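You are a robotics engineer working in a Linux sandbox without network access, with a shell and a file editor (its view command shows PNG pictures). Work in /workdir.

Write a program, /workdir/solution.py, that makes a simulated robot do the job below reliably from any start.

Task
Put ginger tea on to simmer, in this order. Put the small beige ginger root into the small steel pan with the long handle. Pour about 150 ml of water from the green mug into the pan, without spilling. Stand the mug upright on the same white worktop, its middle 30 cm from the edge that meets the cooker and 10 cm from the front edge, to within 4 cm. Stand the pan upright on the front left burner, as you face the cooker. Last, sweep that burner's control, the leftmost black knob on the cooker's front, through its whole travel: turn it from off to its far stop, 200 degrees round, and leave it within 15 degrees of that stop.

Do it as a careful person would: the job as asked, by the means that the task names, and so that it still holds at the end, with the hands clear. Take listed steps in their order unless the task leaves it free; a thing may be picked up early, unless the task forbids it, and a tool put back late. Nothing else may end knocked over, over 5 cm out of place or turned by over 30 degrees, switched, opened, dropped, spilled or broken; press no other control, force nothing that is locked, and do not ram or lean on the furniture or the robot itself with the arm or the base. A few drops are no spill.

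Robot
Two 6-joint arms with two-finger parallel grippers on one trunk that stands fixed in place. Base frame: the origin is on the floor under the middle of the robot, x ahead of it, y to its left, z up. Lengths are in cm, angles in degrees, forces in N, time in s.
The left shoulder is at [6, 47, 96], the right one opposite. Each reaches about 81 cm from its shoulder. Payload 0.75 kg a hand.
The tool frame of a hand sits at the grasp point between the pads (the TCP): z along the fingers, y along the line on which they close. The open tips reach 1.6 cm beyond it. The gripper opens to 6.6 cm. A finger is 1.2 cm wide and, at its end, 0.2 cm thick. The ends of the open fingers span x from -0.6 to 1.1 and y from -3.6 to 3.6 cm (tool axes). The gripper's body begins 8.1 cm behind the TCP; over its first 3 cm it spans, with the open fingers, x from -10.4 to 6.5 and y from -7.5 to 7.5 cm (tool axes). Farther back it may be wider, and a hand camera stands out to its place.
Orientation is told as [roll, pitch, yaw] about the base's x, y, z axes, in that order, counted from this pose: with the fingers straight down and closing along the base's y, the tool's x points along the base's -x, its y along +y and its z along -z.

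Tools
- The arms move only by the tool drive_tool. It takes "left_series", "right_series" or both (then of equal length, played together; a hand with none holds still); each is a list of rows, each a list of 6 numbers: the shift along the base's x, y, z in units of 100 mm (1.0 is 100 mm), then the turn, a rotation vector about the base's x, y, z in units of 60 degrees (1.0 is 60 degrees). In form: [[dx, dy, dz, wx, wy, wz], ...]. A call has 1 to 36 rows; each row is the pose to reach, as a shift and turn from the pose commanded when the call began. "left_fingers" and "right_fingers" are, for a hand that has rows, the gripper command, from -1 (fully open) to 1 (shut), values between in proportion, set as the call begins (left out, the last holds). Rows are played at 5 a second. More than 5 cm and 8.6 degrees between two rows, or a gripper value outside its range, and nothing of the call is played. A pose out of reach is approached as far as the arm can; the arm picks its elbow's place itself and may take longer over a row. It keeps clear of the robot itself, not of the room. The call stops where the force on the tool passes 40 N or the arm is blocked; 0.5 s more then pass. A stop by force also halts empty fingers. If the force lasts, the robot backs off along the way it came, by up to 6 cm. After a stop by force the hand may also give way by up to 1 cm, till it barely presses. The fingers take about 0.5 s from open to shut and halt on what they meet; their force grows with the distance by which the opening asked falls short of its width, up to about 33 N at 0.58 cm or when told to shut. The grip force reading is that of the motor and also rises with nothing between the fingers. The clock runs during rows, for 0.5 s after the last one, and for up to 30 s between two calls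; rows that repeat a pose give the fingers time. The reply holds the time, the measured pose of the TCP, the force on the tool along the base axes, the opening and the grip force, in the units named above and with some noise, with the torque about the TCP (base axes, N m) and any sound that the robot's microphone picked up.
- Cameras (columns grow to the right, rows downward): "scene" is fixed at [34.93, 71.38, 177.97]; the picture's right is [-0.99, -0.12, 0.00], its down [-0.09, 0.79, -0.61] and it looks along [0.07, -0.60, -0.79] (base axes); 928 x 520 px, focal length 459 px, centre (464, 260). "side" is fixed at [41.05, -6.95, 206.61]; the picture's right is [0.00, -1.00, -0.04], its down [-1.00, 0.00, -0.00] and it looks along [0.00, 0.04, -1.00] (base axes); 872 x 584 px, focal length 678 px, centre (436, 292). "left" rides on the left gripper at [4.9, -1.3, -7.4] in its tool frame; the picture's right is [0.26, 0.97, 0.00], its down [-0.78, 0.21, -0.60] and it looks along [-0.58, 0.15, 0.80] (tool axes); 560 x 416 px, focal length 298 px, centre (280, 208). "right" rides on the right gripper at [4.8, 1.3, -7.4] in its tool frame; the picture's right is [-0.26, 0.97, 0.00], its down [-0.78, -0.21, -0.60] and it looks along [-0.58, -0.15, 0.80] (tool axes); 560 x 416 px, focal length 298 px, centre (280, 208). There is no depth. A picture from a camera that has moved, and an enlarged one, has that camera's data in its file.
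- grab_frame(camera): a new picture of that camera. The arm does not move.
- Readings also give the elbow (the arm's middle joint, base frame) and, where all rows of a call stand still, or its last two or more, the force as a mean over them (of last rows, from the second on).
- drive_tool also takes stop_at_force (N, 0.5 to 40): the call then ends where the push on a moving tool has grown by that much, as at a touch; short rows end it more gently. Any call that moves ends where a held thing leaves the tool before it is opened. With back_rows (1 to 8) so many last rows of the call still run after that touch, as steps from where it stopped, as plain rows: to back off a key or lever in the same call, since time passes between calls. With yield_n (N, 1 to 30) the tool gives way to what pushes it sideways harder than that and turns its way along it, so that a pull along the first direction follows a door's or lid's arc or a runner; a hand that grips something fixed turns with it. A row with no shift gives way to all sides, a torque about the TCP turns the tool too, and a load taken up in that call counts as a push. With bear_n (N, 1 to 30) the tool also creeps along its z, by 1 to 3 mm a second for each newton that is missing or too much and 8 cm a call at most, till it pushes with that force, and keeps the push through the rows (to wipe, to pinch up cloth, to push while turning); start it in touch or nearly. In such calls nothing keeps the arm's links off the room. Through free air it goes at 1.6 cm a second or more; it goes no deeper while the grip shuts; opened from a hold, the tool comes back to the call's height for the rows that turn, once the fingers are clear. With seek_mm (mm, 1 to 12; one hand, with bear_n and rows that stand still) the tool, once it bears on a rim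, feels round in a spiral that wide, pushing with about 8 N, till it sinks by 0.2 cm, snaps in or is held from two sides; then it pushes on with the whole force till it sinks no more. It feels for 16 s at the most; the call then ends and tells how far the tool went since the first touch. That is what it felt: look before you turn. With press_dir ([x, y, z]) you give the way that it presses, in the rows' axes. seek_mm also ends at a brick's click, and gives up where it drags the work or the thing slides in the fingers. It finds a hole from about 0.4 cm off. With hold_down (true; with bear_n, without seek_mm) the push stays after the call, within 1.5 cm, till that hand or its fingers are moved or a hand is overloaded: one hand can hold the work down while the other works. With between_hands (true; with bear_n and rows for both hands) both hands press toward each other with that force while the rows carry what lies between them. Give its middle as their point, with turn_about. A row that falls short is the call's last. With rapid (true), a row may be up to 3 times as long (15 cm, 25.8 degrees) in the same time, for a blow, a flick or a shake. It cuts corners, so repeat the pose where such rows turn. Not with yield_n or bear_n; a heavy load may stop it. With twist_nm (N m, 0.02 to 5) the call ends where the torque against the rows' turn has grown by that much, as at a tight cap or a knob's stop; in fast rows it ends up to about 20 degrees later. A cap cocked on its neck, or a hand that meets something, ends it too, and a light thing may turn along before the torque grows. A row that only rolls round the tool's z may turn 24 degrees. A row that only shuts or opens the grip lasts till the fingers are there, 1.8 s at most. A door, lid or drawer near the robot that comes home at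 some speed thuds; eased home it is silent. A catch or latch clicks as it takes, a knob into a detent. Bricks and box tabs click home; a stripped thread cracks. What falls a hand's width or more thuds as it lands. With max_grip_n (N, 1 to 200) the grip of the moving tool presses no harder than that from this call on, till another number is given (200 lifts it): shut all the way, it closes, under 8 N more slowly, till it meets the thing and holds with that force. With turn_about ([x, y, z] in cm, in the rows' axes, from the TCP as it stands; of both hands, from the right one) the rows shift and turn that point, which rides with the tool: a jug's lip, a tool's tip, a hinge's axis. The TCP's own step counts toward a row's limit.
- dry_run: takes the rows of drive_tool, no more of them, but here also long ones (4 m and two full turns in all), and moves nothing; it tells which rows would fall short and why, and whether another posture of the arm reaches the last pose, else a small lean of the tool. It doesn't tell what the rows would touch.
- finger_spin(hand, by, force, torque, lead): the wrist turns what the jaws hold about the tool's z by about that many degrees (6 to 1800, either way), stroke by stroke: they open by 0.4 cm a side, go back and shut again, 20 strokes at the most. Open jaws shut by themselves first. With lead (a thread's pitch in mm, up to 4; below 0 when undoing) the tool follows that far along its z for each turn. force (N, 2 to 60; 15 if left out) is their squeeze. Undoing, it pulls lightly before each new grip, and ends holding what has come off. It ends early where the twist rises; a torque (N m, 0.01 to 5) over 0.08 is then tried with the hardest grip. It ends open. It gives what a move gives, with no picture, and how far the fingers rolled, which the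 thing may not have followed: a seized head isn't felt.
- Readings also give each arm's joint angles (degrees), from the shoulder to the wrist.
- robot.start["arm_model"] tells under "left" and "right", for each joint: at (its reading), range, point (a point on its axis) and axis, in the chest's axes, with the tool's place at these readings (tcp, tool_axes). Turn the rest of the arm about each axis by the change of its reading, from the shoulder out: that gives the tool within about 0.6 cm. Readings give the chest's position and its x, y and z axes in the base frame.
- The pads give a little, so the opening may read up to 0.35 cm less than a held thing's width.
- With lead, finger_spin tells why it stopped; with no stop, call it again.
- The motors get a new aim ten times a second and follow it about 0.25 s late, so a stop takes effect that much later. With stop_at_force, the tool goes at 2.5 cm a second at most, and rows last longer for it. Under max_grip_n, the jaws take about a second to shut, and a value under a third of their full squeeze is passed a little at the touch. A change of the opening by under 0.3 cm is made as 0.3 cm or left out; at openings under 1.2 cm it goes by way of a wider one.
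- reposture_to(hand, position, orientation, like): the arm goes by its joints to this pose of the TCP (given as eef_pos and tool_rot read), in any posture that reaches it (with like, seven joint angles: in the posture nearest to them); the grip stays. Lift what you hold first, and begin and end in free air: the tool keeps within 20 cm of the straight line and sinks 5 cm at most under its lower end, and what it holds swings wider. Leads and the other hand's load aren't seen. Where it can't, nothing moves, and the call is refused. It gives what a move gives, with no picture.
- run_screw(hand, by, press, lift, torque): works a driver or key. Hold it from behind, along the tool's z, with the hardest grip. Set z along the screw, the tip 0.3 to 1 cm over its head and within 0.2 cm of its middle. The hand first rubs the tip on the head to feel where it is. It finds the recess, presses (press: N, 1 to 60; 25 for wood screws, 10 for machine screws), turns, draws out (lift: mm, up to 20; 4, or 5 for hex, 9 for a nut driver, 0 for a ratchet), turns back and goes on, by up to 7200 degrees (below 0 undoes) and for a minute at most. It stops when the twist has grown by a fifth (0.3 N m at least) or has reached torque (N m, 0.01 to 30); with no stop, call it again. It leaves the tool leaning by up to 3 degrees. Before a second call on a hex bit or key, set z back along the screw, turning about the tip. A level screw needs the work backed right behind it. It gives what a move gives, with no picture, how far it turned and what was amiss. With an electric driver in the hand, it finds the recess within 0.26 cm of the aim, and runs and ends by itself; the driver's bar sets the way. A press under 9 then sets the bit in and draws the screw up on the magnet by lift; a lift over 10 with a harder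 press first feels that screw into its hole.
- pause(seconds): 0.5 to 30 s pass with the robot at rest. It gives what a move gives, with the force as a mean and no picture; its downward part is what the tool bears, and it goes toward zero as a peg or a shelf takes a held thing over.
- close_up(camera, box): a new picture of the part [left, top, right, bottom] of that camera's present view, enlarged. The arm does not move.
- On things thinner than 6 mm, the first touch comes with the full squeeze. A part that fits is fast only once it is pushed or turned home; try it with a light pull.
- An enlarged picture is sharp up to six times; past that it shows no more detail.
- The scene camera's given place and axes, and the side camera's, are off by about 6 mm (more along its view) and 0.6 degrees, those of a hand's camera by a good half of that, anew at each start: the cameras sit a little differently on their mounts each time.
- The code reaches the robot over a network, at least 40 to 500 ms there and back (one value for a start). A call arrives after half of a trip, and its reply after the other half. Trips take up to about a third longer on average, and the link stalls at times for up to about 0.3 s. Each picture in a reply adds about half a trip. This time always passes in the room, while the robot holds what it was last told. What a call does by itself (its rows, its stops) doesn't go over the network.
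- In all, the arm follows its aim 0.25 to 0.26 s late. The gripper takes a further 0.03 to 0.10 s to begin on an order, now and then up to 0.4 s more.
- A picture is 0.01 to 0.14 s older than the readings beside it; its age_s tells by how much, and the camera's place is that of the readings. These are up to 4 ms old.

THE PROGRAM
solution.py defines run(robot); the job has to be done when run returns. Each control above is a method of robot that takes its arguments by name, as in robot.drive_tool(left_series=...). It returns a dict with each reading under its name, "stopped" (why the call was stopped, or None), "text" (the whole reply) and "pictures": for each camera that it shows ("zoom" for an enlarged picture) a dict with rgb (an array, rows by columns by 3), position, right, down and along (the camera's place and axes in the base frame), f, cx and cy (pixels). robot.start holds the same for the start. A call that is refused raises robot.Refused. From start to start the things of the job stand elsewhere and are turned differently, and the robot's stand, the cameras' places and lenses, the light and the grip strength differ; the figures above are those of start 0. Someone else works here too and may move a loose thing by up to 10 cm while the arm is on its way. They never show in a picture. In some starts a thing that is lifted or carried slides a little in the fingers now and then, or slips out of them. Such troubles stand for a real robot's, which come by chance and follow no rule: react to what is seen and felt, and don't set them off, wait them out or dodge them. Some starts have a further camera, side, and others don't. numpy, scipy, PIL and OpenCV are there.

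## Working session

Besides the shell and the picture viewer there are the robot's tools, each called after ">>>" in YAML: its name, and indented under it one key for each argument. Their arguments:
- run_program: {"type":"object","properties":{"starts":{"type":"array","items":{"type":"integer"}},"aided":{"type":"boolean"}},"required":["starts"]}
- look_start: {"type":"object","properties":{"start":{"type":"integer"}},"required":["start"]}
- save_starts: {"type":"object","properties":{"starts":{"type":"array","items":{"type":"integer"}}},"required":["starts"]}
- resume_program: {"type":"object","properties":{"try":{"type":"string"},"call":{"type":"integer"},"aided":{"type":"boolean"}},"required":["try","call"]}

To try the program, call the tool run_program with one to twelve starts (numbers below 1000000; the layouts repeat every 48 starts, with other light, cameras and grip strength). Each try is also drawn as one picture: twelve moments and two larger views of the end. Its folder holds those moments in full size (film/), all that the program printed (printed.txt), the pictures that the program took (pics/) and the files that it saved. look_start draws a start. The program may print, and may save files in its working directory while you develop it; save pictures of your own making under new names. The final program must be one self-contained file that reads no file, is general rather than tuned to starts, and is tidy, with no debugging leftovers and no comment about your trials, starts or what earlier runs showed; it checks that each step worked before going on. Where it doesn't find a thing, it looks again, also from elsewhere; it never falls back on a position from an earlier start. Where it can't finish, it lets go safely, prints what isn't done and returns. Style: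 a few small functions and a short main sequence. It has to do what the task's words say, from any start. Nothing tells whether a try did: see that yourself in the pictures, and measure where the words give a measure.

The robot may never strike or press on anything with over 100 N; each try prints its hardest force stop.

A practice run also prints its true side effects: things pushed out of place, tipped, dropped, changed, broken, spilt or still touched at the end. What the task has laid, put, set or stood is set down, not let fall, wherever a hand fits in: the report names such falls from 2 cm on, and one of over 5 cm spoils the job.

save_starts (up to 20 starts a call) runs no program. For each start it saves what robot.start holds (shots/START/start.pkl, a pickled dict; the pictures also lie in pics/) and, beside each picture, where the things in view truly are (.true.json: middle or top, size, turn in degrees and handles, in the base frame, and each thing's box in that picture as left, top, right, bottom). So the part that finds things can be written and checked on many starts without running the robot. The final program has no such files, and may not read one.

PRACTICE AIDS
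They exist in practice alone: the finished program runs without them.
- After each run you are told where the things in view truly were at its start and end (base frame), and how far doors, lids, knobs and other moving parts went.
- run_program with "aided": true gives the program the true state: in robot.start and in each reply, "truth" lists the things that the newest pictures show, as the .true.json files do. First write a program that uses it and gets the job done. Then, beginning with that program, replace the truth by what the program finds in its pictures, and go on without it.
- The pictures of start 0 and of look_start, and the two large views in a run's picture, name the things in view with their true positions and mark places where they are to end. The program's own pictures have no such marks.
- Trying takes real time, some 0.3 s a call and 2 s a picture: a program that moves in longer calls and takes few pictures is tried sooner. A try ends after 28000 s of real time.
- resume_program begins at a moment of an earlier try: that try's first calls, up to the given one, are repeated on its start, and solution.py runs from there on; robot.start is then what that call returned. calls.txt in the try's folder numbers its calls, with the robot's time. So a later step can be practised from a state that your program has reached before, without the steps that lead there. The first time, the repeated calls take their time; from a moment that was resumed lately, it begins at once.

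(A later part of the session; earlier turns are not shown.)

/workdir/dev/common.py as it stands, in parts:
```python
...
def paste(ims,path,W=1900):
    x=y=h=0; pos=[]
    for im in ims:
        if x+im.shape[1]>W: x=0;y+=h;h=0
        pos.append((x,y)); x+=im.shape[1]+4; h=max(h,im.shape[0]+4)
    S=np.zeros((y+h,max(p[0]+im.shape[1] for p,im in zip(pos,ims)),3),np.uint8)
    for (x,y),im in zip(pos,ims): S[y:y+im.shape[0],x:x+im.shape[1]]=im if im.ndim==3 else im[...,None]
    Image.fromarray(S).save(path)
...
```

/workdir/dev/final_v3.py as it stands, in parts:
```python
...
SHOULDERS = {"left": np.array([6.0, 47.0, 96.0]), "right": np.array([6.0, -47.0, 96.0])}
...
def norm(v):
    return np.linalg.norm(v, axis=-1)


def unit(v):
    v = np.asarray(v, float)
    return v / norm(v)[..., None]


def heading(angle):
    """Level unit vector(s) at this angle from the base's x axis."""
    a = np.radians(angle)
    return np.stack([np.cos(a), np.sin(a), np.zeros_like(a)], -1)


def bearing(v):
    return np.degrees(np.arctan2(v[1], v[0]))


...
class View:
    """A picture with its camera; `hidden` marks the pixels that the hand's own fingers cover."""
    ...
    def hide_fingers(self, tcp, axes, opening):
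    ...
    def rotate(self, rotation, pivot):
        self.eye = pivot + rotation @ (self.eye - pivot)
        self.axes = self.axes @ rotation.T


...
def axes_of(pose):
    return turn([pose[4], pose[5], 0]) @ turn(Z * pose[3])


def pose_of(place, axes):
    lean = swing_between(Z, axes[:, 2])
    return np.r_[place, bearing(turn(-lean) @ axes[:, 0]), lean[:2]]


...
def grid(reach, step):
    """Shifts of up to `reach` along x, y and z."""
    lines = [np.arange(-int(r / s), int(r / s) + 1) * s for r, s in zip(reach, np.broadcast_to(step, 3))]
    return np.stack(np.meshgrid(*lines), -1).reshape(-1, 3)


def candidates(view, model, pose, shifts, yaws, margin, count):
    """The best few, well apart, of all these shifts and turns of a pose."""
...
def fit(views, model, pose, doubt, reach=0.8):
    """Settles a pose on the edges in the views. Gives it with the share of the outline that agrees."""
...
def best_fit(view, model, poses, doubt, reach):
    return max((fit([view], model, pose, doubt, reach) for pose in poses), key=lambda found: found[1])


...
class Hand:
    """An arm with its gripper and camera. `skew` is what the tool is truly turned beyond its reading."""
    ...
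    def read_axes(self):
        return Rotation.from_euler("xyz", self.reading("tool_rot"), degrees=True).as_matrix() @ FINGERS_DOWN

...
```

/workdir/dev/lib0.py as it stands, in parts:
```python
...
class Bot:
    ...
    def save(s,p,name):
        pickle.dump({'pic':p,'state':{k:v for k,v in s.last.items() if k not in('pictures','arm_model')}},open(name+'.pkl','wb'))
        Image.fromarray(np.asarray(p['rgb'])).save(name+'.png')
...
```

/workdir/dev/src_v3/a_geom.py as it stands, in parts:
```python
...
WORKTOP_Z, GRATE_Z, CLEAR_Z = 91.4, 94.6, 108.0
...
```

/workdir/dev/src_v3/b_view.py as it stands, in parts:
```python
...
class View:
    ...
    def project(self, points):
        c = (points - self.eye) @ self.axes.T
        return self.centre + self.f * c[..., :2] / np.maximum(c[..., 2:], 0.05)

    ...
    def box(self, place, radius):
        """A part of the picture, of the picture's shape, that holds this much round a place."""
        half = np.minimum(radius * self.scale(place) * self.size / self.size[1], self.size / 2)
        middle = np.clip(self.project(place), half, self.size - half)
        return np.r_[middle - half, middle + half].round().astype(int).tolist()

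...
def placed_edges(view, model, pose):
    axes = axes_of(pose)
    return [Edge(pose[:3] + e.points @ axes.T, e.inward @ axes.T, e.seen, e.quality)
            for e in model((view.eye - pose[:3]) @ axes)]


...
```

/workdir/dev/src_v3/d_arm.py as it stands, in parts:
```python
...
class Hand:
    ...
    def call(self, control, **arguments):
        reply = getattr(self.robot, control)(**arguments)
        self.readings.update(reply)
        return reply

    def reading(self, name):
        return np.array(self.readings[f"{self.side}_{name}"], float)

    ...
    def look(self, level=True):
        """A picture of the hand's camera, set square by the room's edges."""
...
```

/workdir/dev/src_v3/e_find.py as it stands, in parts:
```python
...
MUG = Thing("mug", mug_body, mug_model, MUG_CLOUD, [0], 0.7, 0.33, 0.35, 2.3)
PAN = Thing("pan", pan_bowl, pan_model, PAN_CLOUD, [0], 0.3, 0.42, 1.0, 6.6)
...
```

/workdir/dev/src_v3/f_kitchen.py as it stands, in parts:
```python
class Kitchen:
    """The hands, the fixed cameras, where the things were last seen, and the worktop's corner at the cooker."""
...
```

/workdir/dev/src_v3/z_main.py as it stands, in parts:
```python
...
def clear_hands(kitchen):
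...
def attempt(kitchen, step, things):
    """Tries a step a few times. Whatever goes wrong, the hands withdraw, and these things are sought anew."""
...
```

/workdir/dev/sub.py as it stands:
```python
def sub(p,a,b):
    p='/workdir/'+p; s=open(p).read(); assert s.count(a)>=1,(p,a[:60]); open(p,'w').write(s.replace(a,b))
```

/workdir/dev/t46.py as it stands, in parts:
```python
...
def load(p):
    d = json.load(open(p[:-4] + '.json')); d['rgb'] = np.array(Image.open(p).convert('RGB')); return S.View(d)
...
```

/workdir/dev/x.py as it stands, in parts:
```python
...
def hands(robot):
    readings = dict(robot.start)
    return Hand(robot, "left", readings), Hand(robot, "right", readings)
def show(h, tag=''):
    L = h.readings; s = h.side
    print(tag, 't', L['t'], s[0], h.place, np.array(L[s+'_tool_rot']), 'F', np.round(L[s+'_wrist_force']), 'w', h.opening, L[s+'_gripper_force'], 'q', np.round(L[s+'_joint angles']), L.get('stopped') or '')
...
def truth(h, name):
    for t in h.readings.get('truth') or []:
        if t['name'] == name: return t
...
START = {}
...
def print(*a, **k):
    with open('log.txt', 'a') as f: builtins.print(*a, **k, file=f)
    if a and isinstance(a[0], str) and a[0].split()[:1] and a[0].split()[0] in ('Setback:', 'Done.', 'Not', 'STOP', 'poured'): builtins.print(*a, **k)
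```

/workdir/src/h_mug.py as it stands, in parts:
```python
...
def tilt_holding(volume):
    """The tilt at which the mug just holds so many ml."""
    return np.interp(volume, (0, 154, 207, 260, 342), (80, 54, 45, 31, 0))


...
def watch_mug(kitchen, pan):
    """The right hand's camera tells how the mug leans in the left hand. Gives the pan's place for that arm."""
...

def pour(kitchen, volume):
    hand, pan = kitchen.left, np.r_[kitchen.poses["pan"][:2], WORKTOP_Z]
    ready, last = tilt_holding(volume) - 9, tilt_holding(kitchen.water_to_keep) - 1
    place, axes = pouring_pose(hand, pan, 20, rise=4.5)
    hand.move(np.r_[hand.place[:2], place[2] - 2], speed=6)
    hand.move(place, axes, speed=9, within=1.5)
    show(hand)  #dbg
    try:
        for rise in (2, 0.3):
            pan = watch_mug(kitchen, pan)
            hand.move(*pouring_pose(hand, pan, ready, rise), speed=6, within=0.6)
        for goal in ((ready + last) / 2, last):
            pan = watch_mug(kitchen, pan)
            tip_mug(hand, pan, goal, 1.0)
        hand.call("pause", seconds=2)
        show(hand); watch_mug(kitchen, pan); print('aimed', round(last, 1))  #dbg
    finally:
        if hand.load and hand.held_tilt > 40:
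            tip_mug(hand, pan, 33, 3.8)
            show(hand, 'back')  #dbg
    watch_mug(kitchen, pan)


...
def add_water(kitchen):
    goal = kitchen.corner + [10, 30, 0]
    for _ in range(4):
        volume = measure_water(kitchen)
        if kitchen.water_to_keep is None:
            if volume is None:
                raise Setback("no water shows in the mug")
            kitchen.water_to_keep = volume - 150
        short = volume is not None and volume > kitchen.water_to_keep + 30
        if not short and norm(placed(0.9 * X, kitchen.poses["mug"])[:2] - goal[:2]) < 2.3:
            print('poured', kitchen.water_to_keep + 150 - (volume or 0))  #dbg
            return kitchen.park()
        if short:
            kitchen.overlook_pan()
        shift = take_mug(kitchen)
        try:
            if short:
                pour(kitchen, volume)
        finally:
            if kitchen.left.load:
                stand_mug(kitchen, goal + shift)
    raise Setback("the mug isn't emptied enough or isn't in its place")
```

```bash
cd /workdir && cat dev/mk.sh; cat dev/x.py | head -70; ls dev/e3*.py dev/e4*.py
```

```text
#!/bin/bash
# mk.sh exp.py : src/[a-y]_*.py + dev/x.py + exp ; mk.sh dev : all + aids ; no argument: the final program
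cd /workdir
if [ $# -eq 0 ]; then cat src/[a-z]_*.py | grep -v '#dbg$' > solution.py
elif [ "$1" = dev ]; then cat src/[a-z]_*.py dev/x.py > solution.py
else cat src/[a-y]_*.py dev/x.py "$@" > solution.py; fi
python3 -m py_compile solution.py && echo built


# ---- development aids
import pickle
from PIL import Image
np.set_printoptions(precision=2, suppress=True, linewidth=200)
def hands(robot):
    readings = dict(robot.start)
    return Hand(robot, "left", readings), Hand(robot, "right", readings)
def show(h, tag=''):
    L = h.readings; s = h.side
    print(tag, 't', L['t'], s[0], h.place, np.array(L[s+'_tool_rot']), 'F', np.round(L[s+'_wrist_force']), 'w', h.opening, L[s+'_gripper_force'], 'q', np.round(L[s+'_joint angles']), L.get('stopped') or '')
def keep(h, pic, name):
    pickle.dump({'pic': pic, 'state': {k: v for k, v in h.readings.items() if k not in ('pictures', 'arm_model')}, 'skew': h.skew}, open(name+'.pkl', 'wb'))
    Image.fromarray(np.asarray(pic['rgb'])).save(name+'.png')
def snap(h, name, level=True):
    v = h.look(level); keep(h, h.readings['pictures'][h.side], name); return v
def zoom(h, cam, P, r, name=None):
    v = View(START['pictures'][cam]); u, w = v.project(np.asarray(P, float)); s = r*v.scale(np.asarray(P, float))
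    box = [max(0, u-s), max(0, w-s), min(v.size[0], u+s), min(v.size[1], w+s)]
    p = h.call('close_up', camera=cam, box=[int(round(b)) for b in box])['pictures']['zoom']
    if name: keep(h, p, name)
    return View(p)
def truth(h, name):
    for t in h.readings.get('truth') or []:
        if t['name'] == name: return t
def brief(t): return t and {k: v for k, v in t.items() if k not in ('name', 'size', 'box', 'moves', 'axis', 'shut_open')}
def true_corner(h): k = truth(h, 'front left ring')['top']; return np.array([k[0]-15.5, k[1]+17.5, 91.4])
def true_mug(h):
    t = truth(h, 'mug'); return np.r_[np.array(t['centre'][:2])-1.9*heading(t['yaw'])[:2], t['foot_top_z'][0], t['yaw'], 0, 0]
def true_pan(h):
    t = truth(h, 'milk pan'); return np.r_[np.array(t['handles'][0][:2])-16.0*heading(t['yaw'])[:2], t['foot_top_z'][0], t['yaw'], 0, 0]
START = {}
_call = Hand.call
COUNT = [0]
def _logged(self, control, **arguments):
    reply = _call(self, control, **arguments); COUNT[0] += 1
    for cam, pic in reply.get('pictures', {}).items():
        state = {k: v for k, v in self.readings.items() if k not in ('pictures', 'arm_model', 'text')}
        pickle.dump({'pic': pic, 'state': state, 'skew': self.skew, 'cam': cam}, open(f'p{COUNT[0]:03d}.pkl', 'wb'))
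    return reply
Hand.call = _logged
def true_knob(h):
    t = truth(h, 'front left knob'); return t and ('true', t['now'])
def true_tilt(h, thing):
    if 'truth' not in h.readings: return ''
    zoom(h, 'scene', h.place+4*h.axes[:, 2], 17); t = truth(h, {'pan': 'milk pan', 'ginger': 'ginger root'}.get(thing.name, thing.name))
    return t and ('true', t['tilt'], t['foot_top_z'][0])
def true_edge(h, course):
    t = truth(h, 'mug'); p = truth(h, 'milk pan')
    if not (t and p): return None
    a = turn(-heading(course)*t['tilt']) @ turn(Z*(course+180))
    return turn(-Z*course) @ (np.array(t['centre'])-a@[1.9, MUG_RADIUS, 4.75]-true_pan(h)[:3])

def true_error(h, mug, pan):
    t = truth(h, 'mug'); p = truth(h, 'milk pan')
    if not (t and p): return None
    c = bearing(pan[:3]-SHOULDERS['left'])-12; a = axes_of(mug)
    low = mug[:3]+MUG_RADIUS*a@unit(-a[2]*[1, 1, 0])
    return 'err', (turn(-Z*c) @ (mug[:3]+a@[1.9, 0, 4.75]-pan[:3]-np.array(t['centre'])+true_pan(h)[:3])).round(1), 'edge', (turn(-Z*c) @ (low-pan[:3])).round(1)
import builtins
def print(*a, **k):
    with open('log.txt', 'a') as f: builtins.print(*a, **k, file=f)
    if a and isinstance(a[0], str) and a[0].split()[:1] and a[0].split()[0] in ('Setback:', 'Done.', 'Not', 'STOP', 'poured'): builtins.print(*a, **k)
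dev/e3.py
dev/e30.py
dev/e31.py
dev/e32.py
dev/e33.py
dev/e34.py
dev/e35.py
dev/e36.py
dev/e37.py
dev/e38.py
dev/e39.py
dev/e4.py
dev/e40.py
```

```bash
cd /workdir && cat > dev/e41.py <<'EOF'
def run(robot):
    START.update(robot.start)
    L, R = hands(robot)
    show(L)
    for k in range(6):
        v = R.look(level=False)
        t = truth(R, 'mug')
        builtins.print(k, R.readings['t'], t and (t['tilt'], t['centre']), L.reading('tool_rot'), L.opening, L.reading('joint angles'))
        c = np.array(t['centre']) if t else L.place
        z = R.call('close_up', camera='right', box=v.box(c - 2*Z, 9))['pictures']['zoom']
        Image.fromarray(np.asarray(z['rgb'])).save(f'z{k}.png')
        R.call('pause', seconds=1.0)
EOF
dev/mk.sh dev/e41.py
```

```text
built
```

>>> resume_program:
  try: "089_start19235"
  call: 83
  aided: true

```text
start 19235: the program ran to its end; ended at 132 s after 18 calls; force stops 0; side effects: mug tipped; mug is still touched; picture: runs/090_start19235/film.png
truly, at the start (base frame, cm): ginger root middle [34.5, 10.3, 92.4], turned 101.0 degrees; milk pan middle [51.9, 11.9, 96.3], turned -125.0 degrees; mug middle [38.4, 22.9, 96.1], turned 150.0 degrees; left worktop top [44.0, 33.0, 91.4], turned -90.0 degrees; front left ring top [46.5, -16.5, 94.6], turned -90.0 degrees; front left knob middle [26.8, -12.9, 85.3], turned to 0.0 degrees (shut 0.0, open 200.0); burner cap middle [46.5, -57.5, 92.7], turned -90.0 degrees; back right knob middle [26.8, -50.0, 85.3], turned to 0.0 degrees (shut 0.0, open 200.0); front right knob middle [26.8, -61.1, 85.3], turned to 0.0 degrees (shut 0.0, open 200.0); right hob grate middle [58.2, -54.6, 92.7], turned -90.0 degrees; back left knob middle [26.8, -24.0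, 85.3], turned to 0.0 degrees (shut 0.0, open 200.0); burner cap middle [46.5, -16.5, 92.7], turned -90.0 degrees; left hob grate middle [58.2, -19.4, 92.7], turned -90.0 degrees; pink gerbera middle [71.2, 8.6, 115.6], turned -90.0 degrees
truly, at the end (base frame, cm): ginger root middle [55.5, 18.2, 92.9], turned 153.0 degrees; milk pan middle [51.9, 11.9, 96.3], turned -125.0 degrees; mug middle [54.6, 16.1, 106.0], turned -170.0 degrees; left worktop top [44.0, 33.0, 91.4], turned -90.0 degrees; front left ring top [46.5, -16.5, 94.6], turned -90.0 degrees; front left knob middle [26.8, -12.9, 85.3], turned to 0.0 degrees (shut 0.0, open 200.0); apple middle [65.5, 25.2, 97.5], turned -104.0 degrees; tall glass vase middle [74.5, 9.8, 110.6], turned -90.0 degrees; orange middle [72.4, 22.7, 97.7], turned -91.0 degrees; pink gerbera middle [71.2, 8.6, 115.6], turned -90.0 degrees; orange middle [68.3, 32.4, 98.3], turned -51.0 degrees; pink gerbera middle [71.4, 13.8, 115.3], turned -90.0 degrees; orange middle [64.9, 39.8, 98.0], turned -54.0 degrees; mandarin middle [73.6, 30.6, 94.4], turned -99.0 degrees; cream gerbera middle [73.7, 5.1, 115.6], turned -90.0 degrees; orange middle [74.9, 34.9, 101.9], turned -66.0 degrees
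truly, parts that move: front left knob turns from 0 (shut) to 200 (open) degrees: 0 at the start, 0 to 0 on the way, 0 at the end; back right knob turns from 0 (shut) to 200 (open) degrees: 0 at the start, 0 to 0 on the way, 0 at the end; front right knob turns from 0 (shut) to 200 (open) degrees: 0 at the start, 0 to 0 on the way, 0 at the end; back left knob turns from 0 (shut) to 200 (open) degrees: 0 at the start, 0 to 0 on the way, 0 at the end; utensil drawer slides from 0 (shut) to 400 (open) mm: 0 at the start, 0 to 0 on the way, 0 at the end
0 118.7 (69, [54.6, 16.0, 106.4]) [-125.8  -48.3   62.9] 0.61 [  25.1   21.2    0.   106.   149.5   66.5 -118.1]
1 120.9 (69, [54.6, 16.0, 106.3]) [-125.5  -48.1   62.8] 0.61 [  25.1   21.2    0.   106.1  149.7   66.5 -118.1]
2 123.1 (69, [54.6, 16.0, 106.3]) [-125.4  -48.1   62.7] 0.61 [  25.    21.2    0.   106.2  149.7   66.5 -118.1]
3 125.2 (69, [54.6, 16.0, 106.2]) [-125.2  -48.1   62.7] 0.61 [  25.    21.3    0.   106.3  149.7   66.5 -118.1]
4 127.4 (69, [54.6, 16.0, 106.1]) [-125.1  -48.1   62.6] 0.61 [  25.    21.3    0.   106.3  149.7   66.5 -118.1]
5 129.4 (69, [54.6, 16.1, 106.1]) [-125.   -48.1   62.5] 0.61 [  25.    21.3    0.   106.4  149.7   66.5 -118.1]
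```

>>> resume_program:
  try: "089_start19245"
  call: 85
  aided: true

```text
start 19245: the program ran to its end; ended at 156 s after 18 calls; force stops 0; side effects: mug tipped; mug is still touched; picture: runs/091_start19245/film.png
truly, at the start (base frame, cm): ginger root middle [34.6, -0.6, 92.4], turned 88.0 degrees; milk pan middle [51.9, 1.9, 96.3], turned -125.0 degrees; mug middle [38.4, 12.9, 96.1], turned 150.0 degrees; left worktop top [44.0, 23.0, 91.4], turned -90.0 degrees; front left ring top [46.5, -26.5, 94.6], turned -90.0 degrees; front left knob middle [26.8, -22.9, 85.3], turned to 0.0 degrees (shut 0.0, open 200.0); back left knob middle [26.8, -34.0, 85.3], turned to 0.0 degrees (shut 0.0, open 200.0); back right knob middle [26.8, -60.0, 85.3], turned to 0.0 degrees (shut 0.0, open 200.0); burner cap middle [46.5, -26.5, 92.7], turned -90.0 degrees; burner cap middle [46.5, -67.5, 92.7], turned -90.0 degrees; left hob grate middle [58.2, -29.4, 92.7], turned -90.0 degrees; right hob grate middle [58.2, -64.6, 92.7], turned -90.0 degrees; front right knob middle [26.8, -71.1, 85.3], turned to 0.0 degrees (shut 0.0, open 200.0); pink gerbera middle [71.2, -1.4, 115.6], turned -90.0 degrees
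truly, at the end (base frame, cm): ginger root middle [54.5, 8.5, 92.9], turned 147.0 degrees; milk pan middle [51.5, 1.9, 96.3], turned -119.0 degrees; mug middle [53.2, 6.6, 105.6], turned -179.0 degrees; left worktop top [44.0, 23.0, 91.4], turned -90.0 degrees; front left ring top [46.5, -26.5, 94.6], turned -90.0 degrees; front left knob middle [26.8, -22.9, 85.3], turned to 0.0 degrees (shut 0.0, open 200.0); apple middle [65.5, 15.2, 97.5], turned -104.0 degrees; tall glass vase middle [74.5, -0.2, 110.6], turned -90.0 degrees; pink gerbera middle [71.2, -1.4, 115.6], turned -90.0 degrees; orange middle [72.4, 12.7, 97.7], turned -91.0 degrees; orange middle [68.3, 22.4, 98.3], turned -51.0 degrees; pink gerbera middle [71.4, 3.8, 115.3], turned -90.0 degrees; orange middle [64.9, 29.8, 98.0], turned -54.0 degrees; cream gerbera middle [73.7, -4.9, 115.6], turned -90.0 degrees; mandarin middle [73.6, 20.6, 94.4], turned -99.0 degrees; orange middle [74.9, 24.9, 101.9], turned -66.0 degrees
truly, parts that move: front left knob turns from 0 (shut) to 200 (open) degrees: 0 at the start, 0 to 0 on the way, 0 at the end; back left knob turns from 0 (shut) to 200 (open) degrees: 0 at the start, 0 to 0 on the way, 0 at the end; back right knob turns from 0 (shut) to 200 (open) degrees: 0 at the start, 0 to 0 on the way, 0 at the end; front right knob turns from 0 (shut) to 200 (open) degrees: 0 at the start, 0 to 0 on the way, 0 at the end; utensil drawer slides from 0 (shut) to 400 (open) mm: 0 at the start, 0 to 0 on the way, 0 at the end
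0 139.2 (68, [53.3, 6.5, 106.1]) [-117.1  -37.9   52.5] 0.52 [  34.5   26.7    0.    95.6  157.    56.9 -110.5]
1 142.0 (68, [53.3, 6.6, 106.0]) [-116.9  -37.9   52.3] 0.52 [  34.4   26.7    0.    95.7  156.8   56.9 -110.4]
2 144.7 (68, [53.3, 6.6, 105.9]) [-116.8  -37.9   52.2] 0.52 [  34.4   26.8    0.    95.8  156.8   56.9 -110.4]
3 147.5 (68, [53.3, 6.6, 105.8]) [-116.7  -37.9   52.2] 0.52 [  34.4   26.8    0.    95.8  156.8   57.  -110.4]
4 150.2 (68, [53.3, 6.6, 105.8]) [-116.7  -37.9   52.1] 0.52 [  34.4   26.9    0.    95.9  156.8   57.  -110.4]
5 153.0 (68, [53.2, 6.6, 105.7]) [-116.6  -37.9   52.1] 0.52 [  34.4   26.9    0.    95.9  156.8   57.  -110.4]
```

```bash
cd /workdir && python3 -c "
from PIL import Image
ims=[Image.open(f'runs/{r}/z{k}.png').resize((420,312)) for r in ('090_start19235','091_start19245') for k in range(6)]
W=Image.new('RGB',(420*3,312*4))
for i,m in enumerate(ims): W.paste(m,(420*(i%3),312*(i//3)))
W.save('dev/a.png')"; cp dev/final_v3.py solution.py
```

```text
(no output)
```

View /workdir/dev/a.png

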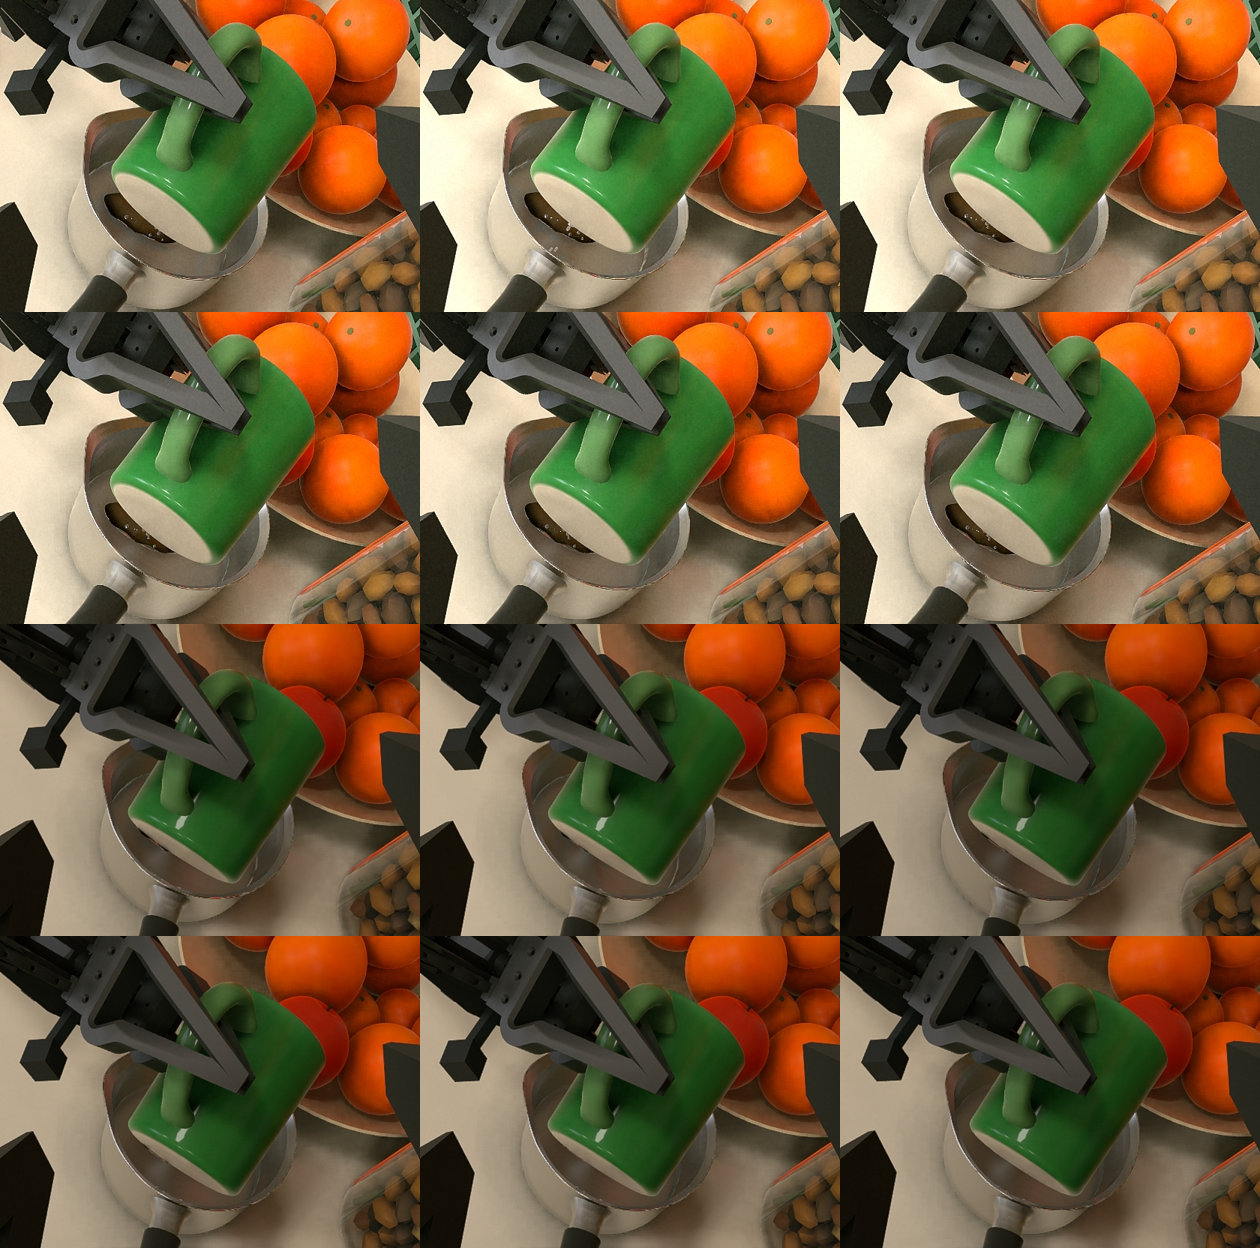

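```bash
cd /workdir/dev && cat > ed.py <<'EOF'
from sub import sub
sub('src/h_mug.py', '''def pour(kitchen, volume):
    hand, pan = kitchen.left, np.r_[kitchen.poses["pan"][:2], WORKTOP_Z]
    ready, last = tilt_holding(volume) - 9, tilt_holding(kitchen.water_to_keep) - 1
''', '''def pour(kitchen, volume):
    """Tilts the mug till it holds only the water to keep; to top up a short pour, a little farther."""
    hand, pan = kitchen.left, np.r_[kitchen.poses["pan"][:2], WORKTOP_Z]
    ready = tilt_holding(volume) - 9
    last = tilt_holding(kitchen.water_to_keep) + (1 if volume < kitchen.water_to_keep + 50 else -1)
''')
sub('src/h_mug.py', '''hand.call("pause", seconds=2)
        show(hand); watch_mug(kitchen, pan); print('aimed', round(last, 1))  #dbg
''', '''hand.call("pause", seconds=6)
        show(hand); print('aimed', round(last, 1), round(hand.held_tilt, 1))  #dbg
''')
sub('src/h_mug.py', "kitchen.water_to_keep + 30", "kitchen.water_to_keep + 22")
EOF
python3 ed.py && cd .. && cat > dev/e42.py <<'EOF'
_pour = pour
FIRST = [True]
def pour(kitchen, volume):
    keep = kitchen.water_to_keep
    if FIRST[0]: kitchen.water_to_keep += 32
    FIRST[0] = False
    try: _pour(kitchen, volume)
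    finally: kitchen.water_to_keep = keep
def run(robot):
    START.update(robot.start)
    kitchen = Kitchen(robot)
    attempt(kitchen, Kitchen.survey, ())
    kitchen.poses.pop('ginger')
    attempt(kitchen, add_water, (MUG, PAN))
    clear_hands(kitchen)
EOF
dev/mk.sh src/z_main.py dev/e42.py
```

```text
built
```

>>> run_program:
  starts: [0,6,21,35]
  aided: true

```text
start 0: the program ran to its end; ended at 298 s after 168 calls; force stops 0; side effects: none; picture: runs/092_start0/film.png
truly, at the start (base frame, cm): ginger root middle [43.6, 0.8, 92.4], turned -80.0 degrees; milk pan middle [61.9, 1.9, 96.3], turned -125.0 degrees; mug middle [48.4, 12.9, 96.1], turned 150.0 degrees; left worktop top [54.0, 23.0, 91.4], turned -90.0 degrees; front left ring top [56.5, -26.5, 94.6], turned -90.0 degrees; front left knob middle [36.8, -22.9, 85.3], turned to 0.0 degrees (shut 0.0, open 200.0); back right knob middle [36.8, -60.0, 85.3], turned to 0.0 degrees (shut 0.0, open 200.0); back left knob middle [36.8, -34.0, 85.3], turned to 0.0 degrees (shut 0.0, open 200.0); front right knob middle [36.8, -71.1, 85.3], turned to 0.0 degrees (shut 0.0, open 200.0); burner cap middle [56.5, -67.5, 92.7], turned -90.0 degrees; burner cap middle [56.5, -26.5, 92.7], turned -90.0 degrees
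truly, at the end (base frame, cm): ginger root middle [43.6, 0.8, 92.4], turned -80.0 degrees; milk pan middle [61.9, 1.9, 96.3], turned -125.0 degrees; mug middle [50.4, 21.3, 96.1], turned 150.0 degrees; left worktop top [54.0, 23.0, 91.4], turned -90.0 degrees; front left ring top [56.5, -26.5, 94.6], turned -90.0 degrees; front left knob middle [36.8, -22.9, 85.3], turned to 0.0 degrees (shut 0.0, open 200.0); back right knob middle [36.8, -60.0, 85.3], turned to 0.0 degrees (shut 0.0, open 200.0); back left knob middle [36.8, -34.0, 85.3], turned to 0.0 degrees (shut 0.0, open 200.0); front right knob middle [36.8, -71.1, 85.3], turned to 0.0 degrees (shut 0.0, open 200.0); burner cap middle [56.5, -67.5, 92.7], turned -90.0 degrees; burner cap middle [56.5, -26.5, 92.7], turned -90.0 degrees
truly, parts that move: front left knob turns from 0 (shut) to 200 (open) degrees: 0 at the start, 0 to 0 on the way, 0 at the end; back right knob turns from 0 (shut) to 200 (open) degrees: 0 at the start, 0 to 0 on the way, 0 at the end; back left knob turns from 0 (shut) to 200 (open) degrees: 0 at the start, 0 to 0 on the way, 0 at the end; front right knob turns from 0 (shut) to 200 (open) degrees: 0 at the start, 0 to 0 on the way, 0 at the end; utensil drawer slides from 0 (shut) to 400 (open) mm: 0 at the start, 0 to 0 on the way, 0 at the end
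poured 166.4455057780044

start 6: the program ran to its end; ended at 267 s after 165 calls; force stops 0; side effects: none; picture: runs/092_start6/film.png
truly, at the start (base frame, cm): ginger root middle [34.6, -10.2, 92.4], turned 92.0 degrees; milk pan middle [51.9, -8.2, 96.3], turned -125.0 degrees; mug middle [38.4, 2.9, 96.1], turned 150.0 degrees; left worktop top [44.0, 13.0, 91.4], turned -90.0 degrees; front left ring top [46.5, -36.5, 94.6], turned -90.0 degrees; front left knob middle [26.8, -32.9, 85.3], turned to 0.0 degrees (shut 0.0, open 200.0); burner cap middle [46.5, -36.5, 92.7], turned -90.0 degrees; pink gerbera middle [71.2, -11.4, 115.6], turned -90.0 degrees; back left knob middle [26.8, -44.0, 85.3], turned to 0.0 degrees (shut 0.0, open 200.0)
truly, at the end (base frame, cm): ginger root middle [34.6, -10.2, 92.4], turned 92.0 degrees; milk pan middle [51.9, -8.2, 96.3], turned -125.0 degrees; mug middle [40.2, 12.3, 96.1], turned 144.0 degrees; left worktop top [44.0, 13.0, 91.4], turned -90.0 degrees; front left ring top [46.5, -36.5, 94.6], turned -90.0 degrees; front left knob middle [26.8, -32.9, 85.3], turned to 0.0 degrees (shut 0.0, open 200.0); back left knob middle [26.8, -44.0, 85.3], turned to 0.0 degrees (shut 0.0, open 200.0); burner cap middle [46.5, -36.5, 92.7], turned -90.0 degrees; left hob grate middle [58.1, -39.4, 92.7], turned -90.0 degrees; back right knob middle [26.8, -70.0, 85.3], turned to 0.0 degrees (shut 0.0, open 200.0); burner cap middle [46.5, -77.5, 92.7], turned -90.0 degrees
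truly, parts that move: front left knob turns from 0 (shut) to 200 (open) degrees: 0 at the start, 0 to 0 on the way, 0 at the end; back left knob turns from 0 (shut) to 200 (open) degrees: 0 at the start, 0 to 0 on the way, 0 at the end; back right knob turns from 0 (shut) to 200 (open) degrees: 0 at the start, 0 to 0 on the way, 0 at the end; utensil drawer slides from 0 (shut) to 400 (open) mm: 0 at the start, 0 to 0 on the way, 0 at the end
poured 158.74860377670933

start 21: the program ran to its end; ended at 173 s after 93 calls; force stops 0; side effects: none; picture: runs/092_start21/film.png
truly, at the start (base frame, cm): ginger root middle [38.3, 11.3, 92.4], turned -90.0 degrees; milk pan middle [56.9, 16.9, 96.3], turned -125.0 degrees; mug middle [43.4, 27.9, 96.1], turned 150.0 degrees; left worktop top [49.0, 38.0, 91.4], turned -90.0 degrees; front left ring top [51.5, -11.5, 94.6], turned -90.0 degrees; front left knob middle [31.8, -7.9, 85.3], turned to 0.0 degrees (shut 0.0, open 200.0); back right knob middle [31.8, -45.0, 85.3], turned to 0.0 degrees (shut 0.0, open 200.0); front right knob middle [31.8, -56.1, 85.3], turned to 0.0 degrees (shut 0.0, open 200.0); burner cap middle [51.5, -52.5, 92.7], turned -90.0 degrees; right hob grate middle [63.2, -49.6, 92.7], turned -90.0 degrees; back left knob middle [31.8, -19.0, 85.3], turned to 0.0 degrees (shut 0.0, open 200.0)
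truly, at the end (base frame, cm): ginger root middle [38.3, 11.3, 92.4], turned -90.0 degrees; milk pan middle [56.9, 16.9, 96.3], turned -125.0 degrees; mug middle [45.6, 36.6, 96.1], turned 151.0 degrees; left worktop top [49.0, 38.0, 91.4], turned -90.0 degrees; front left ring top [51.5, -11.5, 94.6], turned -90.0 degrees; front left knob middle [31.8, -7.9, 85.3], turned to 0.0 degrees (shut 0.0, open 200.0); back right knob middle [31.8, -45.0, 85.3], turned to 0.0 degrees (shut 0.0, open 200.0); front right knob middle [31.8, -56.1, 85.3], turned to 0.0 degrees (shut 0.0, open 200.0); burner cap middle [51.5, -52.5, 92.7], turned -90.0 degrees; right hob grate middle [63.2, -49.6, 92.7], turned -90.0 degrees; back left knob middle [31.8, -19.0, 85.3], turned to 0.0 degrees (shut 0.0, open 200.0)
truly, parts that move: front left knob turns from 0 (shut) to 200 (open) degrees: 0 at the start, 0 to 0 on the way, 0 at the end; back right knob turns from 0 (shut) to 200 (open) degrees: 0 at the start, 0 to 0 on the way, 0 at the end; front right knob turns from 0 (shut) to 200 (open) degrees: 0 at the start, 0 to 0 on the way, 0 at the end; back left knob turns from 0 (shut) to 200 (open) degrees: 0 at the start, 0 to 0 on the way, 0 at the end; utensil drawer slides from 0 (shut) to 400 (open) mm: 0 at the start, 0 to 0 on the way, 0 at the end
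poured 138.06317964822904

start 35: the program ran to its end; ended at 282 s after 160 calls; force stops 0; side effects: none; picture: runs/092_start35/film.png
truly, at the start (base frame, cm): ginger root middle [34.5, 10.3, 92.4], turned 101.0 degrees; milk pan middle [51.9, 11.9, 96.3], turned -125.0 degrees; mug middle [38.4, 22.9, 96.1], turned 150.0 degrees; left worktop top [44.0, 33.0, 91.4], turned -90.0 degrees; front left ring top [46.5, -16.5, 94.6], turned -90.0 degrees; front left knob middle [26.8, -12.9, 85.3], turned to 0.0 degrees (shut 0.0, open 200.0); burner cap middle [46.5, -57.5, 92.7], turned -90.0 degrees; back right knob middle [26.8, -50.0, 85.3], turned to 0.0 degrees (shut 0.0, open 200.0); front right knob middle [26.8, -61.1, 85.3], turned to 0.0 degrees (shut 0.0, open 200.0); right hob grate middle [58.2, -54.6, 92.7], turned -90.0 degrees; back left knob middle [26.8, -24.0, 85.3], turned to 0.0 degrees (shut 0.0, open 200.0); burner cap middle [46.5, -16.5, 92.7], turned -90.0 degrees; left hob grate middle [58.2, -19.4, 92.7], turned -90.0 degrees; pink gerbera middle [71.2, 8.6, 115.6], turned -90.0 degrees
truly, at the end (base frame, cm): ginger root middle [34.5, 10.3, 92.4], turned 101.0 degrees; milk pan middle [51.9, 11.9, 96.3], turned -125.0 degrees; mug middle [41.2, 32.5, 96.1], turned 154.0 degrees; left worktop top [44.0, 33.0, 91.4], turned -90.0 degrees; front left ring top [46.5, -16.5, 94.6], turned -90.0 degrees; front left knob middle [26.8, -12.9, 85.3], turned to 0.0 degrees (shut 0.0, open 200.0); back right knob middle [26.8, -50.0, 85.3], turned to 0.0 degrees (shut 0.0, open 200.0); burner cap middle [46.5, -57.5, 92.7], turned -90.0 degrees; front right knob middle [26.8, -61.1, 85.3], turned to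 0.0 degrees (shut 0.0, open 200.0); right hob grate middle [58.2, -54.6, 92.7], turned -90.0 degrees; back left knob middle [26.8, -24.0, 85.3], turned to 0.0 degrees (shut 0.0, open 200.0); orange middle [64.9, 39.8, 98.0], turned -54.0 degrees; burner cap middle [46.5, -16.5, 92.7], turned -90.0 degrees
truly, parts that move: front left knob turns from 0 (shut) to 200 (open) degrees: 0 at the start, 0 to 0 on the way, 0 at the end; back right knob turns from 0 (shut) to 200 (open) degrees: 0 at the start, 0 to 0 on the way, 0 at the end; front right knob turns from 0 (shut) to 200 (open) degrees: 0 at the start, 0 to 0 on the way, 0 at the end; back left knob turns from 0 (shut) to 200 (open) degrees: 0 at the start, 0 to 0 on the way, 0 at the end; utensil drawer slides from 0 (shut) to 400 (open) mm: 0 at the start, 0 to 0 on the way, 0 at the end
poured 174.14240777929936
```

```bash
cd /workdir && for s in 0 6 21 35; do echo == $s; grep "^water\|aimed\|watch" runs/092_start$s/log.txt | sed 's/^water.*depth/water/; s/.*watch/watch/; s/pan \[[^]]*\]//; s/err.*//' | cut -c1-100; done
```

```text
== 0
water 3.43 0.45 ml 211
water 3.63 0.46 ml 203
water 3.65 0.45 ml 202
watch 0.47 tilt 16.7 slid [1. 4. 2.]  ('true', 17, 104.3) 
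watch 0.65 tilt 37.4 slid [1. 4. 0.]  ('true', 36, 99.6) 
watch 0.68 tilt 36.5 slid [1. 4. 1.]  ('true', 35, 98.6) 
watch 0.71 tilt 48.8 slid [1. 4. 2.]  ('true', 49, 98.1) 
aimed 64.6 64.5
watch 0.66 tilt 34.0 slid [1. 4. 2.]  ('true', 34, 98.5) 
water 6.53 0.21 ml 91
water 6.33 0.18 ml 99
water 6.73 0.23 ml 84
watch 0.47 tilt 16.5 slid [-1. -1.  2.]  ('true', 18, 105.2) 
watch 0.68 tilt 53.6 slid [-1. -1.  4.]  ('true', 56, 99.7) 
watch 0.71 tilt 56.3 slid [-1. -0.  3.]  ('true', 58, 98.3) 
watch 0.65 tilt 61.6 slid [-1.  0.  5.]  ('true', 65, 97.7) 
aimed 72.1 72.2
watch 0.65 tilt 37.0 slid [-1. -1.  2.]  ('true', 37, 101.6) 
water 7.83 0.16 ml 41
water 7.95 0.17 ml 37
water 8.2 0.21 ml 27
== 6
water 3.33 0.4 ml 215
water 3.48 0.41 ml 209
water 3.6 0.41 ml 204
watch 0.57 tilt 20.3 slid [ 6. 18. -1.]  ('true', 20, 103.0) 
watch 0.58 tilt 35.3 slid [ 7. 18. -2.]  ('true', 35, 100.4) 
watch 0.55 tilt 36.4 slid [ 7. 18. -2.]  ('true', 36, 98.6) 
watch 0.68 tilt 50.2 slid [ 7. 19. -2.]  ('true', 50, 97.8) 
aimed 63.7 63.2
watch 0.52 tilt 34.5 slid [ 6. 18. -2.]  ('true', 34, 100.6) 
water 6.45 0.25 ml 94
water 6.45 0.27 ml 94
water 6.15 0.23 ml 106
watch 0.42 tilt 10.8 slid [1. 6. 3.]  ('true', 10, 105.4) 
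watch 0.72 tilt 54.2 slid [1. 7. 4.]  ('true', 55, 98.8) 
watch 0.73 tilt 55.3 slid [1. 7. 4.]  ('true', 56, 98.3) 
watch 0.66 tilt 62.1 slid [1. 7. 5.]  ('true', 64, 98.1) 
aimed 71.1 71.0
watch 0.66 tilt 36.4 slid [1. 5. 3.]  ('true', 35, 101.5) 
water 7.7 0.17 ml 46
water 7.6 0.18 ml 50
water 7.4 0.14 ml 58
== 21
water 3.85 0.38 ml 194
water 3.78 0.39 ml 197
water 3.83 0.39 ml 195
watch 0.57 tilt 15.0 slid [2. 6. 0.]  ('true', 15, 105.8) 
watch 0.64 tilt 36.5 slid [2. 6. 2.]  ('true', 38, 100.4) 
watch 0.67 tilt 37.9 slid [1. 6. 2.]  ('true', 40, 98.4) 
watch 0.63 tilt 48.7 slid [1. 6. 5.]  ('true', 54, 98.2) 
aimed 65.9 65.6
watch 0.69 tilt 37.6 slid [1. 6. 2.]  ('true', 40, 101.6) 
water 7.08 0.25 ml 70
water 7.75 0.19 ml 44
water 5.9 0.15 ml 115
== 35
water 3.55 0.42 ml 206
water 3.58 0.41 ml 205
water 3.63 0.41 ml 203
watch 0.46 tilt 13.9 slid [2. 6. 1.]  ('true', 15, 104.5) 
watch 0.65 tilt 37.1 slid [2. 5. 1.]  ('true', 37, 100.2) 
watch 0.67 tilt 36.9 slid [2. 6. 1.]  ('true', 37, 98.5) 
watch 0.66 tilt 48.6 slid [2. 6. 2.]  ('true', 50, 98.3) 
aimed 64.3 64.1
watch 0.66 tilt 36.6 slid [2. 5. 0.]  ('true', 36, 101.7) 
water 6.75 0.22 ml 83
water 6.83 0.23 ml 80
water 6.78 0.2 ml 82
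watch 0.48 tilt 14.1 slid [2. 6. 1.]  ('true', 15, 104.6) 
watch 0.61 tilt 54.8 slid [1. 7. 4.]  ('true', 59, 99.6) 
watch 0.62 tilt 57.5 slid [1. 7. 4.]  ('true', 62, 98.5) 
watch 0.48 tilt 64.8 slid [1. 6. 4.]  ('true', 68, 98.6) 
aimed 71.7 71.8
watch 0.63 tilt 36.9 slid [2. 5. 1.]  ('true', 38, 103.4) 
water 8.28 0.22 ml 24
water 6.98 0.24 ml 74
water 7.93 0.22 ml 38
```

```bash
cd /workdir && cat > dev/t47.py <<'EOF'
import sys, glob, pickle, os
import numpy as np
sys.path.insert(0, 'dev')
import final_v3 as S
# collect right-camera zooms of the held mug that are followed by a truth reading
items = []
for run in sorted(glob.glob('runs/07[4-9]*') + glob.glob('runs/08[01]*') + glob.glob('runs/092*') + glob.glob('runs/067*')):
    ps = sorted(glob.glob(run + '/p[0-9]*.pkl'))
    ds = [pickle.load(open(p, 'rb')) for p in ps]
    for a, b, p in zip(ds, ds[1:], ps[1:]):
        if a['cam'] == 'right' and b['cam'] == 'zoom' and 'truth' in b['state']:
            t = [t for t in b['state']['truth'] if t['name'] == 'mug']
            if t and t[0]['tilt'] > 5:
                st = b['state']
                items.append(dict(name=p, pic=b['pic'], whole=a['pic'], skew=b['skew'], truth=t[0], state={k: v for k, v in st.items() if k != 'truth'}))
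print(len(items)); print(items[0]['truth'])
pickle.dump(items, open('dev/watch_set.pkl', 'wb'))
EOF
python3 dev/t47.py; ls -la dev/watch_set.pkl; cat dev/m.py | head -30
```

```text
255
{'name': 'mug', 'centre': [59.6, 3.6, 111.0], 'size': [11.6, 7.8, 9.5], 'yaw': -146.0, 'tilt': 17, 'foot_top_z': [104.4, 117.5], 'handles': [[55.4, 0.9, 113.0]]}
-rw-r--r-- 1 agent agent 357209395 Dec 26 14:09 dev/watch_set.pkl
import sys,cv2,numpy as np,glob
from PIL import Image
ims=[];run=None
for a in sys.argv[1:]:
    if 'start' in a: run=a; continue
    fs=sorted(glob.glob(f'/workdir/runs/{run}/pics/{int(a):03d}_*.png')) if a.isdigit() else [f'/workdir/runs/{run}/film/{a}']
    for f in fs:
        im=np.asarray(Image.open(f).convert('RGB')); im=(255*(im/255)**.75).astype(np.uint8)
        im=im[::-1,::-1].copy() if im.shape[:2]==(416,560) else cv2.resize(im,None,fx=416/im.shape[0],fy=416/im.shape[0],interpolation=cv2.INTER_AREA)
        if im.shape[1]>560: k=(im.shape[1]-560)//2; im=im[:,k:k+560].copy()
        im=np.pad(im,((0,0),(0,560-im.shape[1]),(0,0)))
        cv2.putText(im,run[4:]+' '+a,(4,16),0,.6,(255,255,0),2); ims.append(im)
while len(ims)%3: ims.append(np.zeros_like(ims[0]))
Image.fromarray(np.vstack([np.hstack(ims[i:i+3]) for i in range(0,len(ims),3)])).save('/workdir/dev/a.png')
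```

```bash
cd /workdir && cat > dev/t48.py <<'EOF'
import sys, pickle
import numpy as np
sys.path.insert(0, 'dev')
import final_v3 as S
from final_v3 import *
np.set_printoptions(precision=2, suppress=True, linewidth=200)
items = pickle.load(open('dev/watch_set.pkl', 'rb'))
def view_of(it):
    h = Hand(None, 'right', it['state']); h.skew = it['skew']
    z = View(it['pic']); z.hide_fingers(h.place, h.read_axes, h.opening); z.rotate(h.axes @ h.read_axes.T, h.place); return z
def true_pose(it):
    t = it['truth']; c = np.array(t['centre']); x = unit(np.array(t['handles'][0]) - c)
    u = unit(Z - x * x[2]); v = np.cross(x, u)
    a = np.clip(np.cos(np.radians(t['tilt'])) / u[2], -1, 1)
    zs = [a * u + s * np.sqrt(1 - a * a) * v for s in (1, -1)]
    left = heading(bearing(c - SHOULDERS['left']) + 90)
    z = max(zs, key=lambda z: z @ left)
    axes = np.column_stack([x, np.cross(z, x), z])
    return pose_of(c - axes @ [1.9, 0, 4.75], axes)
def settle(view, p, model=mug_body, doubt=(2, 2, 2, 0, 12, 12)):
    spots = candidates(view, mug_body, p, grid((4, 4, 3), 0.57), [0], 0.5, 3)
    mug, _ = best_fit(view, model, spots, doubt, 0.8)
    return fit([view], model, mug, doubt, 0.5)
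if __name__ == '__main__':
    out = []
    for it in items:
        v = view_of(it); p = true_pose(it); m, s = settle(v, p)
        eye = (v.eye - m[:3]) @ axes_of(m)
        it['fit'] = m
        out.append((it['name'], it['truth']['tilt'], norm(m[4:]) - it['truth']['tilt'], s, eye[2], norm(eye[:2]), m))
    pickle.dump(out, open('dev/watch_fit.pkl', 'wb'))
    E = np.array([o[1:6] for o in out])
    for lo, hi in ((-30, -14), (-14, -10), (-10, -7), (-7, -4), (-4, -2.5), (-2.5, 0), (0, 3), (3, 7), (7, 11), (11, 16), (16, 40)):
        k = (E[:, 3] >= lo) & (E[:, 3] < hi)
        if k.any(): print(lo, hi, k.sum(), 'tilt', E[k, 0].mean().round(), 'err', E[k, 1].mean().round(1), E[k, 1].std().round(1), 'worst', E[k, 1].min().round(1), E[k, 1].max().round(1), 'score', E[k, 2].mean().round(2))
EOF
time python3 dev/t48.py
```

```text
-30 -14 1 tilt 74.0 err 18.4 0.0 worst 18.4 18.4 score 0.31
-14 -10 4 tilt 74.0 err 1.2 2.7 worst -1.2 5.6 score 0.21
-10 -7 19 tilt 69.0 err 4.0 5.5 worst -2.5 15.2 score 0.23
-7 -4 17 tilt 68.0 err 4.2 5.2 worst -2.8 16.4 score 0.27
-4 -2.5 5 tilt 61.0 err 0.2 1.7 worst -3.0 2.1 score 0.27
-2.5 0 11 tilt 58.0 err 6.4 4.8 worst -3.9 12.1 score 0.23
0 3 14 tilt 56.0 err 2.6 4.6 worst -5.5 9.3 score 0.3
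3 7 29 tilt 44.0 err 0.7 4.5 worst -11.4 13.1 score 0.51
7 11 56 tilt 37.0 err 0.1 4.2 worst -15.0 15.7 score 0.51
11 16 57 tilt 30.0 err -0.1 2.5 worst -7.6 8.7 score 0.48
16 40 42 tilt 22.0 err -0.4 1.6 worst -4.1 4.5 score 0.46
real	0m42.424s
user	0m41.654s
sys	0m0.936s
```

```bash
cd /workdir && cat > dev/t49.py <<'EOF'
from t48 import *
import cv2
from PIL import Image
def draw(v, model, p, col=(255, 0, 255), im=None):
    im = v.rgb.astype(np.uint8).copy() if im is None else im
    for e in placed_edges(v, model, p):
        for q, s in zip(v.project(e.points), e.seen):
            if s: cv2.circle(im, tuple(q.astype(int).tolist()), 1, col, -1)
    return im
if __name__ == '__main__':
    out = pickle.load(open('dev/watch_fit.pkl', 'rb'))
    ims = []
    for it, o in zip(items, out):
        if '092_start21' in it['name'] or '092_start35' in it['name'] and it['truth']['tilt'] > 55:
            v = view_of(it); print(o[:6], o[6], true_pose(it), it['truth'])
            ims.append(cv2.resize(draw(v, mug_model, true_pose(it), (0, 255, 255), draw(v, mug_body, o[6])), (420, 312)))
    while len(ims) % 3: ims.append(ims[0] * 0)
    Image.fromarray(np.vstack([np.hstack(ims[i:i+3]) for i in range(0, len(ims), 3)])).save('dev/a.png')
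EOF
PYTHONPATH=dev python3 dev/t49.py
```

```text
Traceback (most recent call last):
  File "/workdir/dev/t49.py", line 1, in <module>
    from t48 import *
  File "/workdir/dev/t48.py", line 4, in <module>
    import final_v3 as S
  File "/workdir/dev/final_v3.py", line 9, in <module>
    import cv2
ModuleNotFoundError: No module named 'cv2'
```

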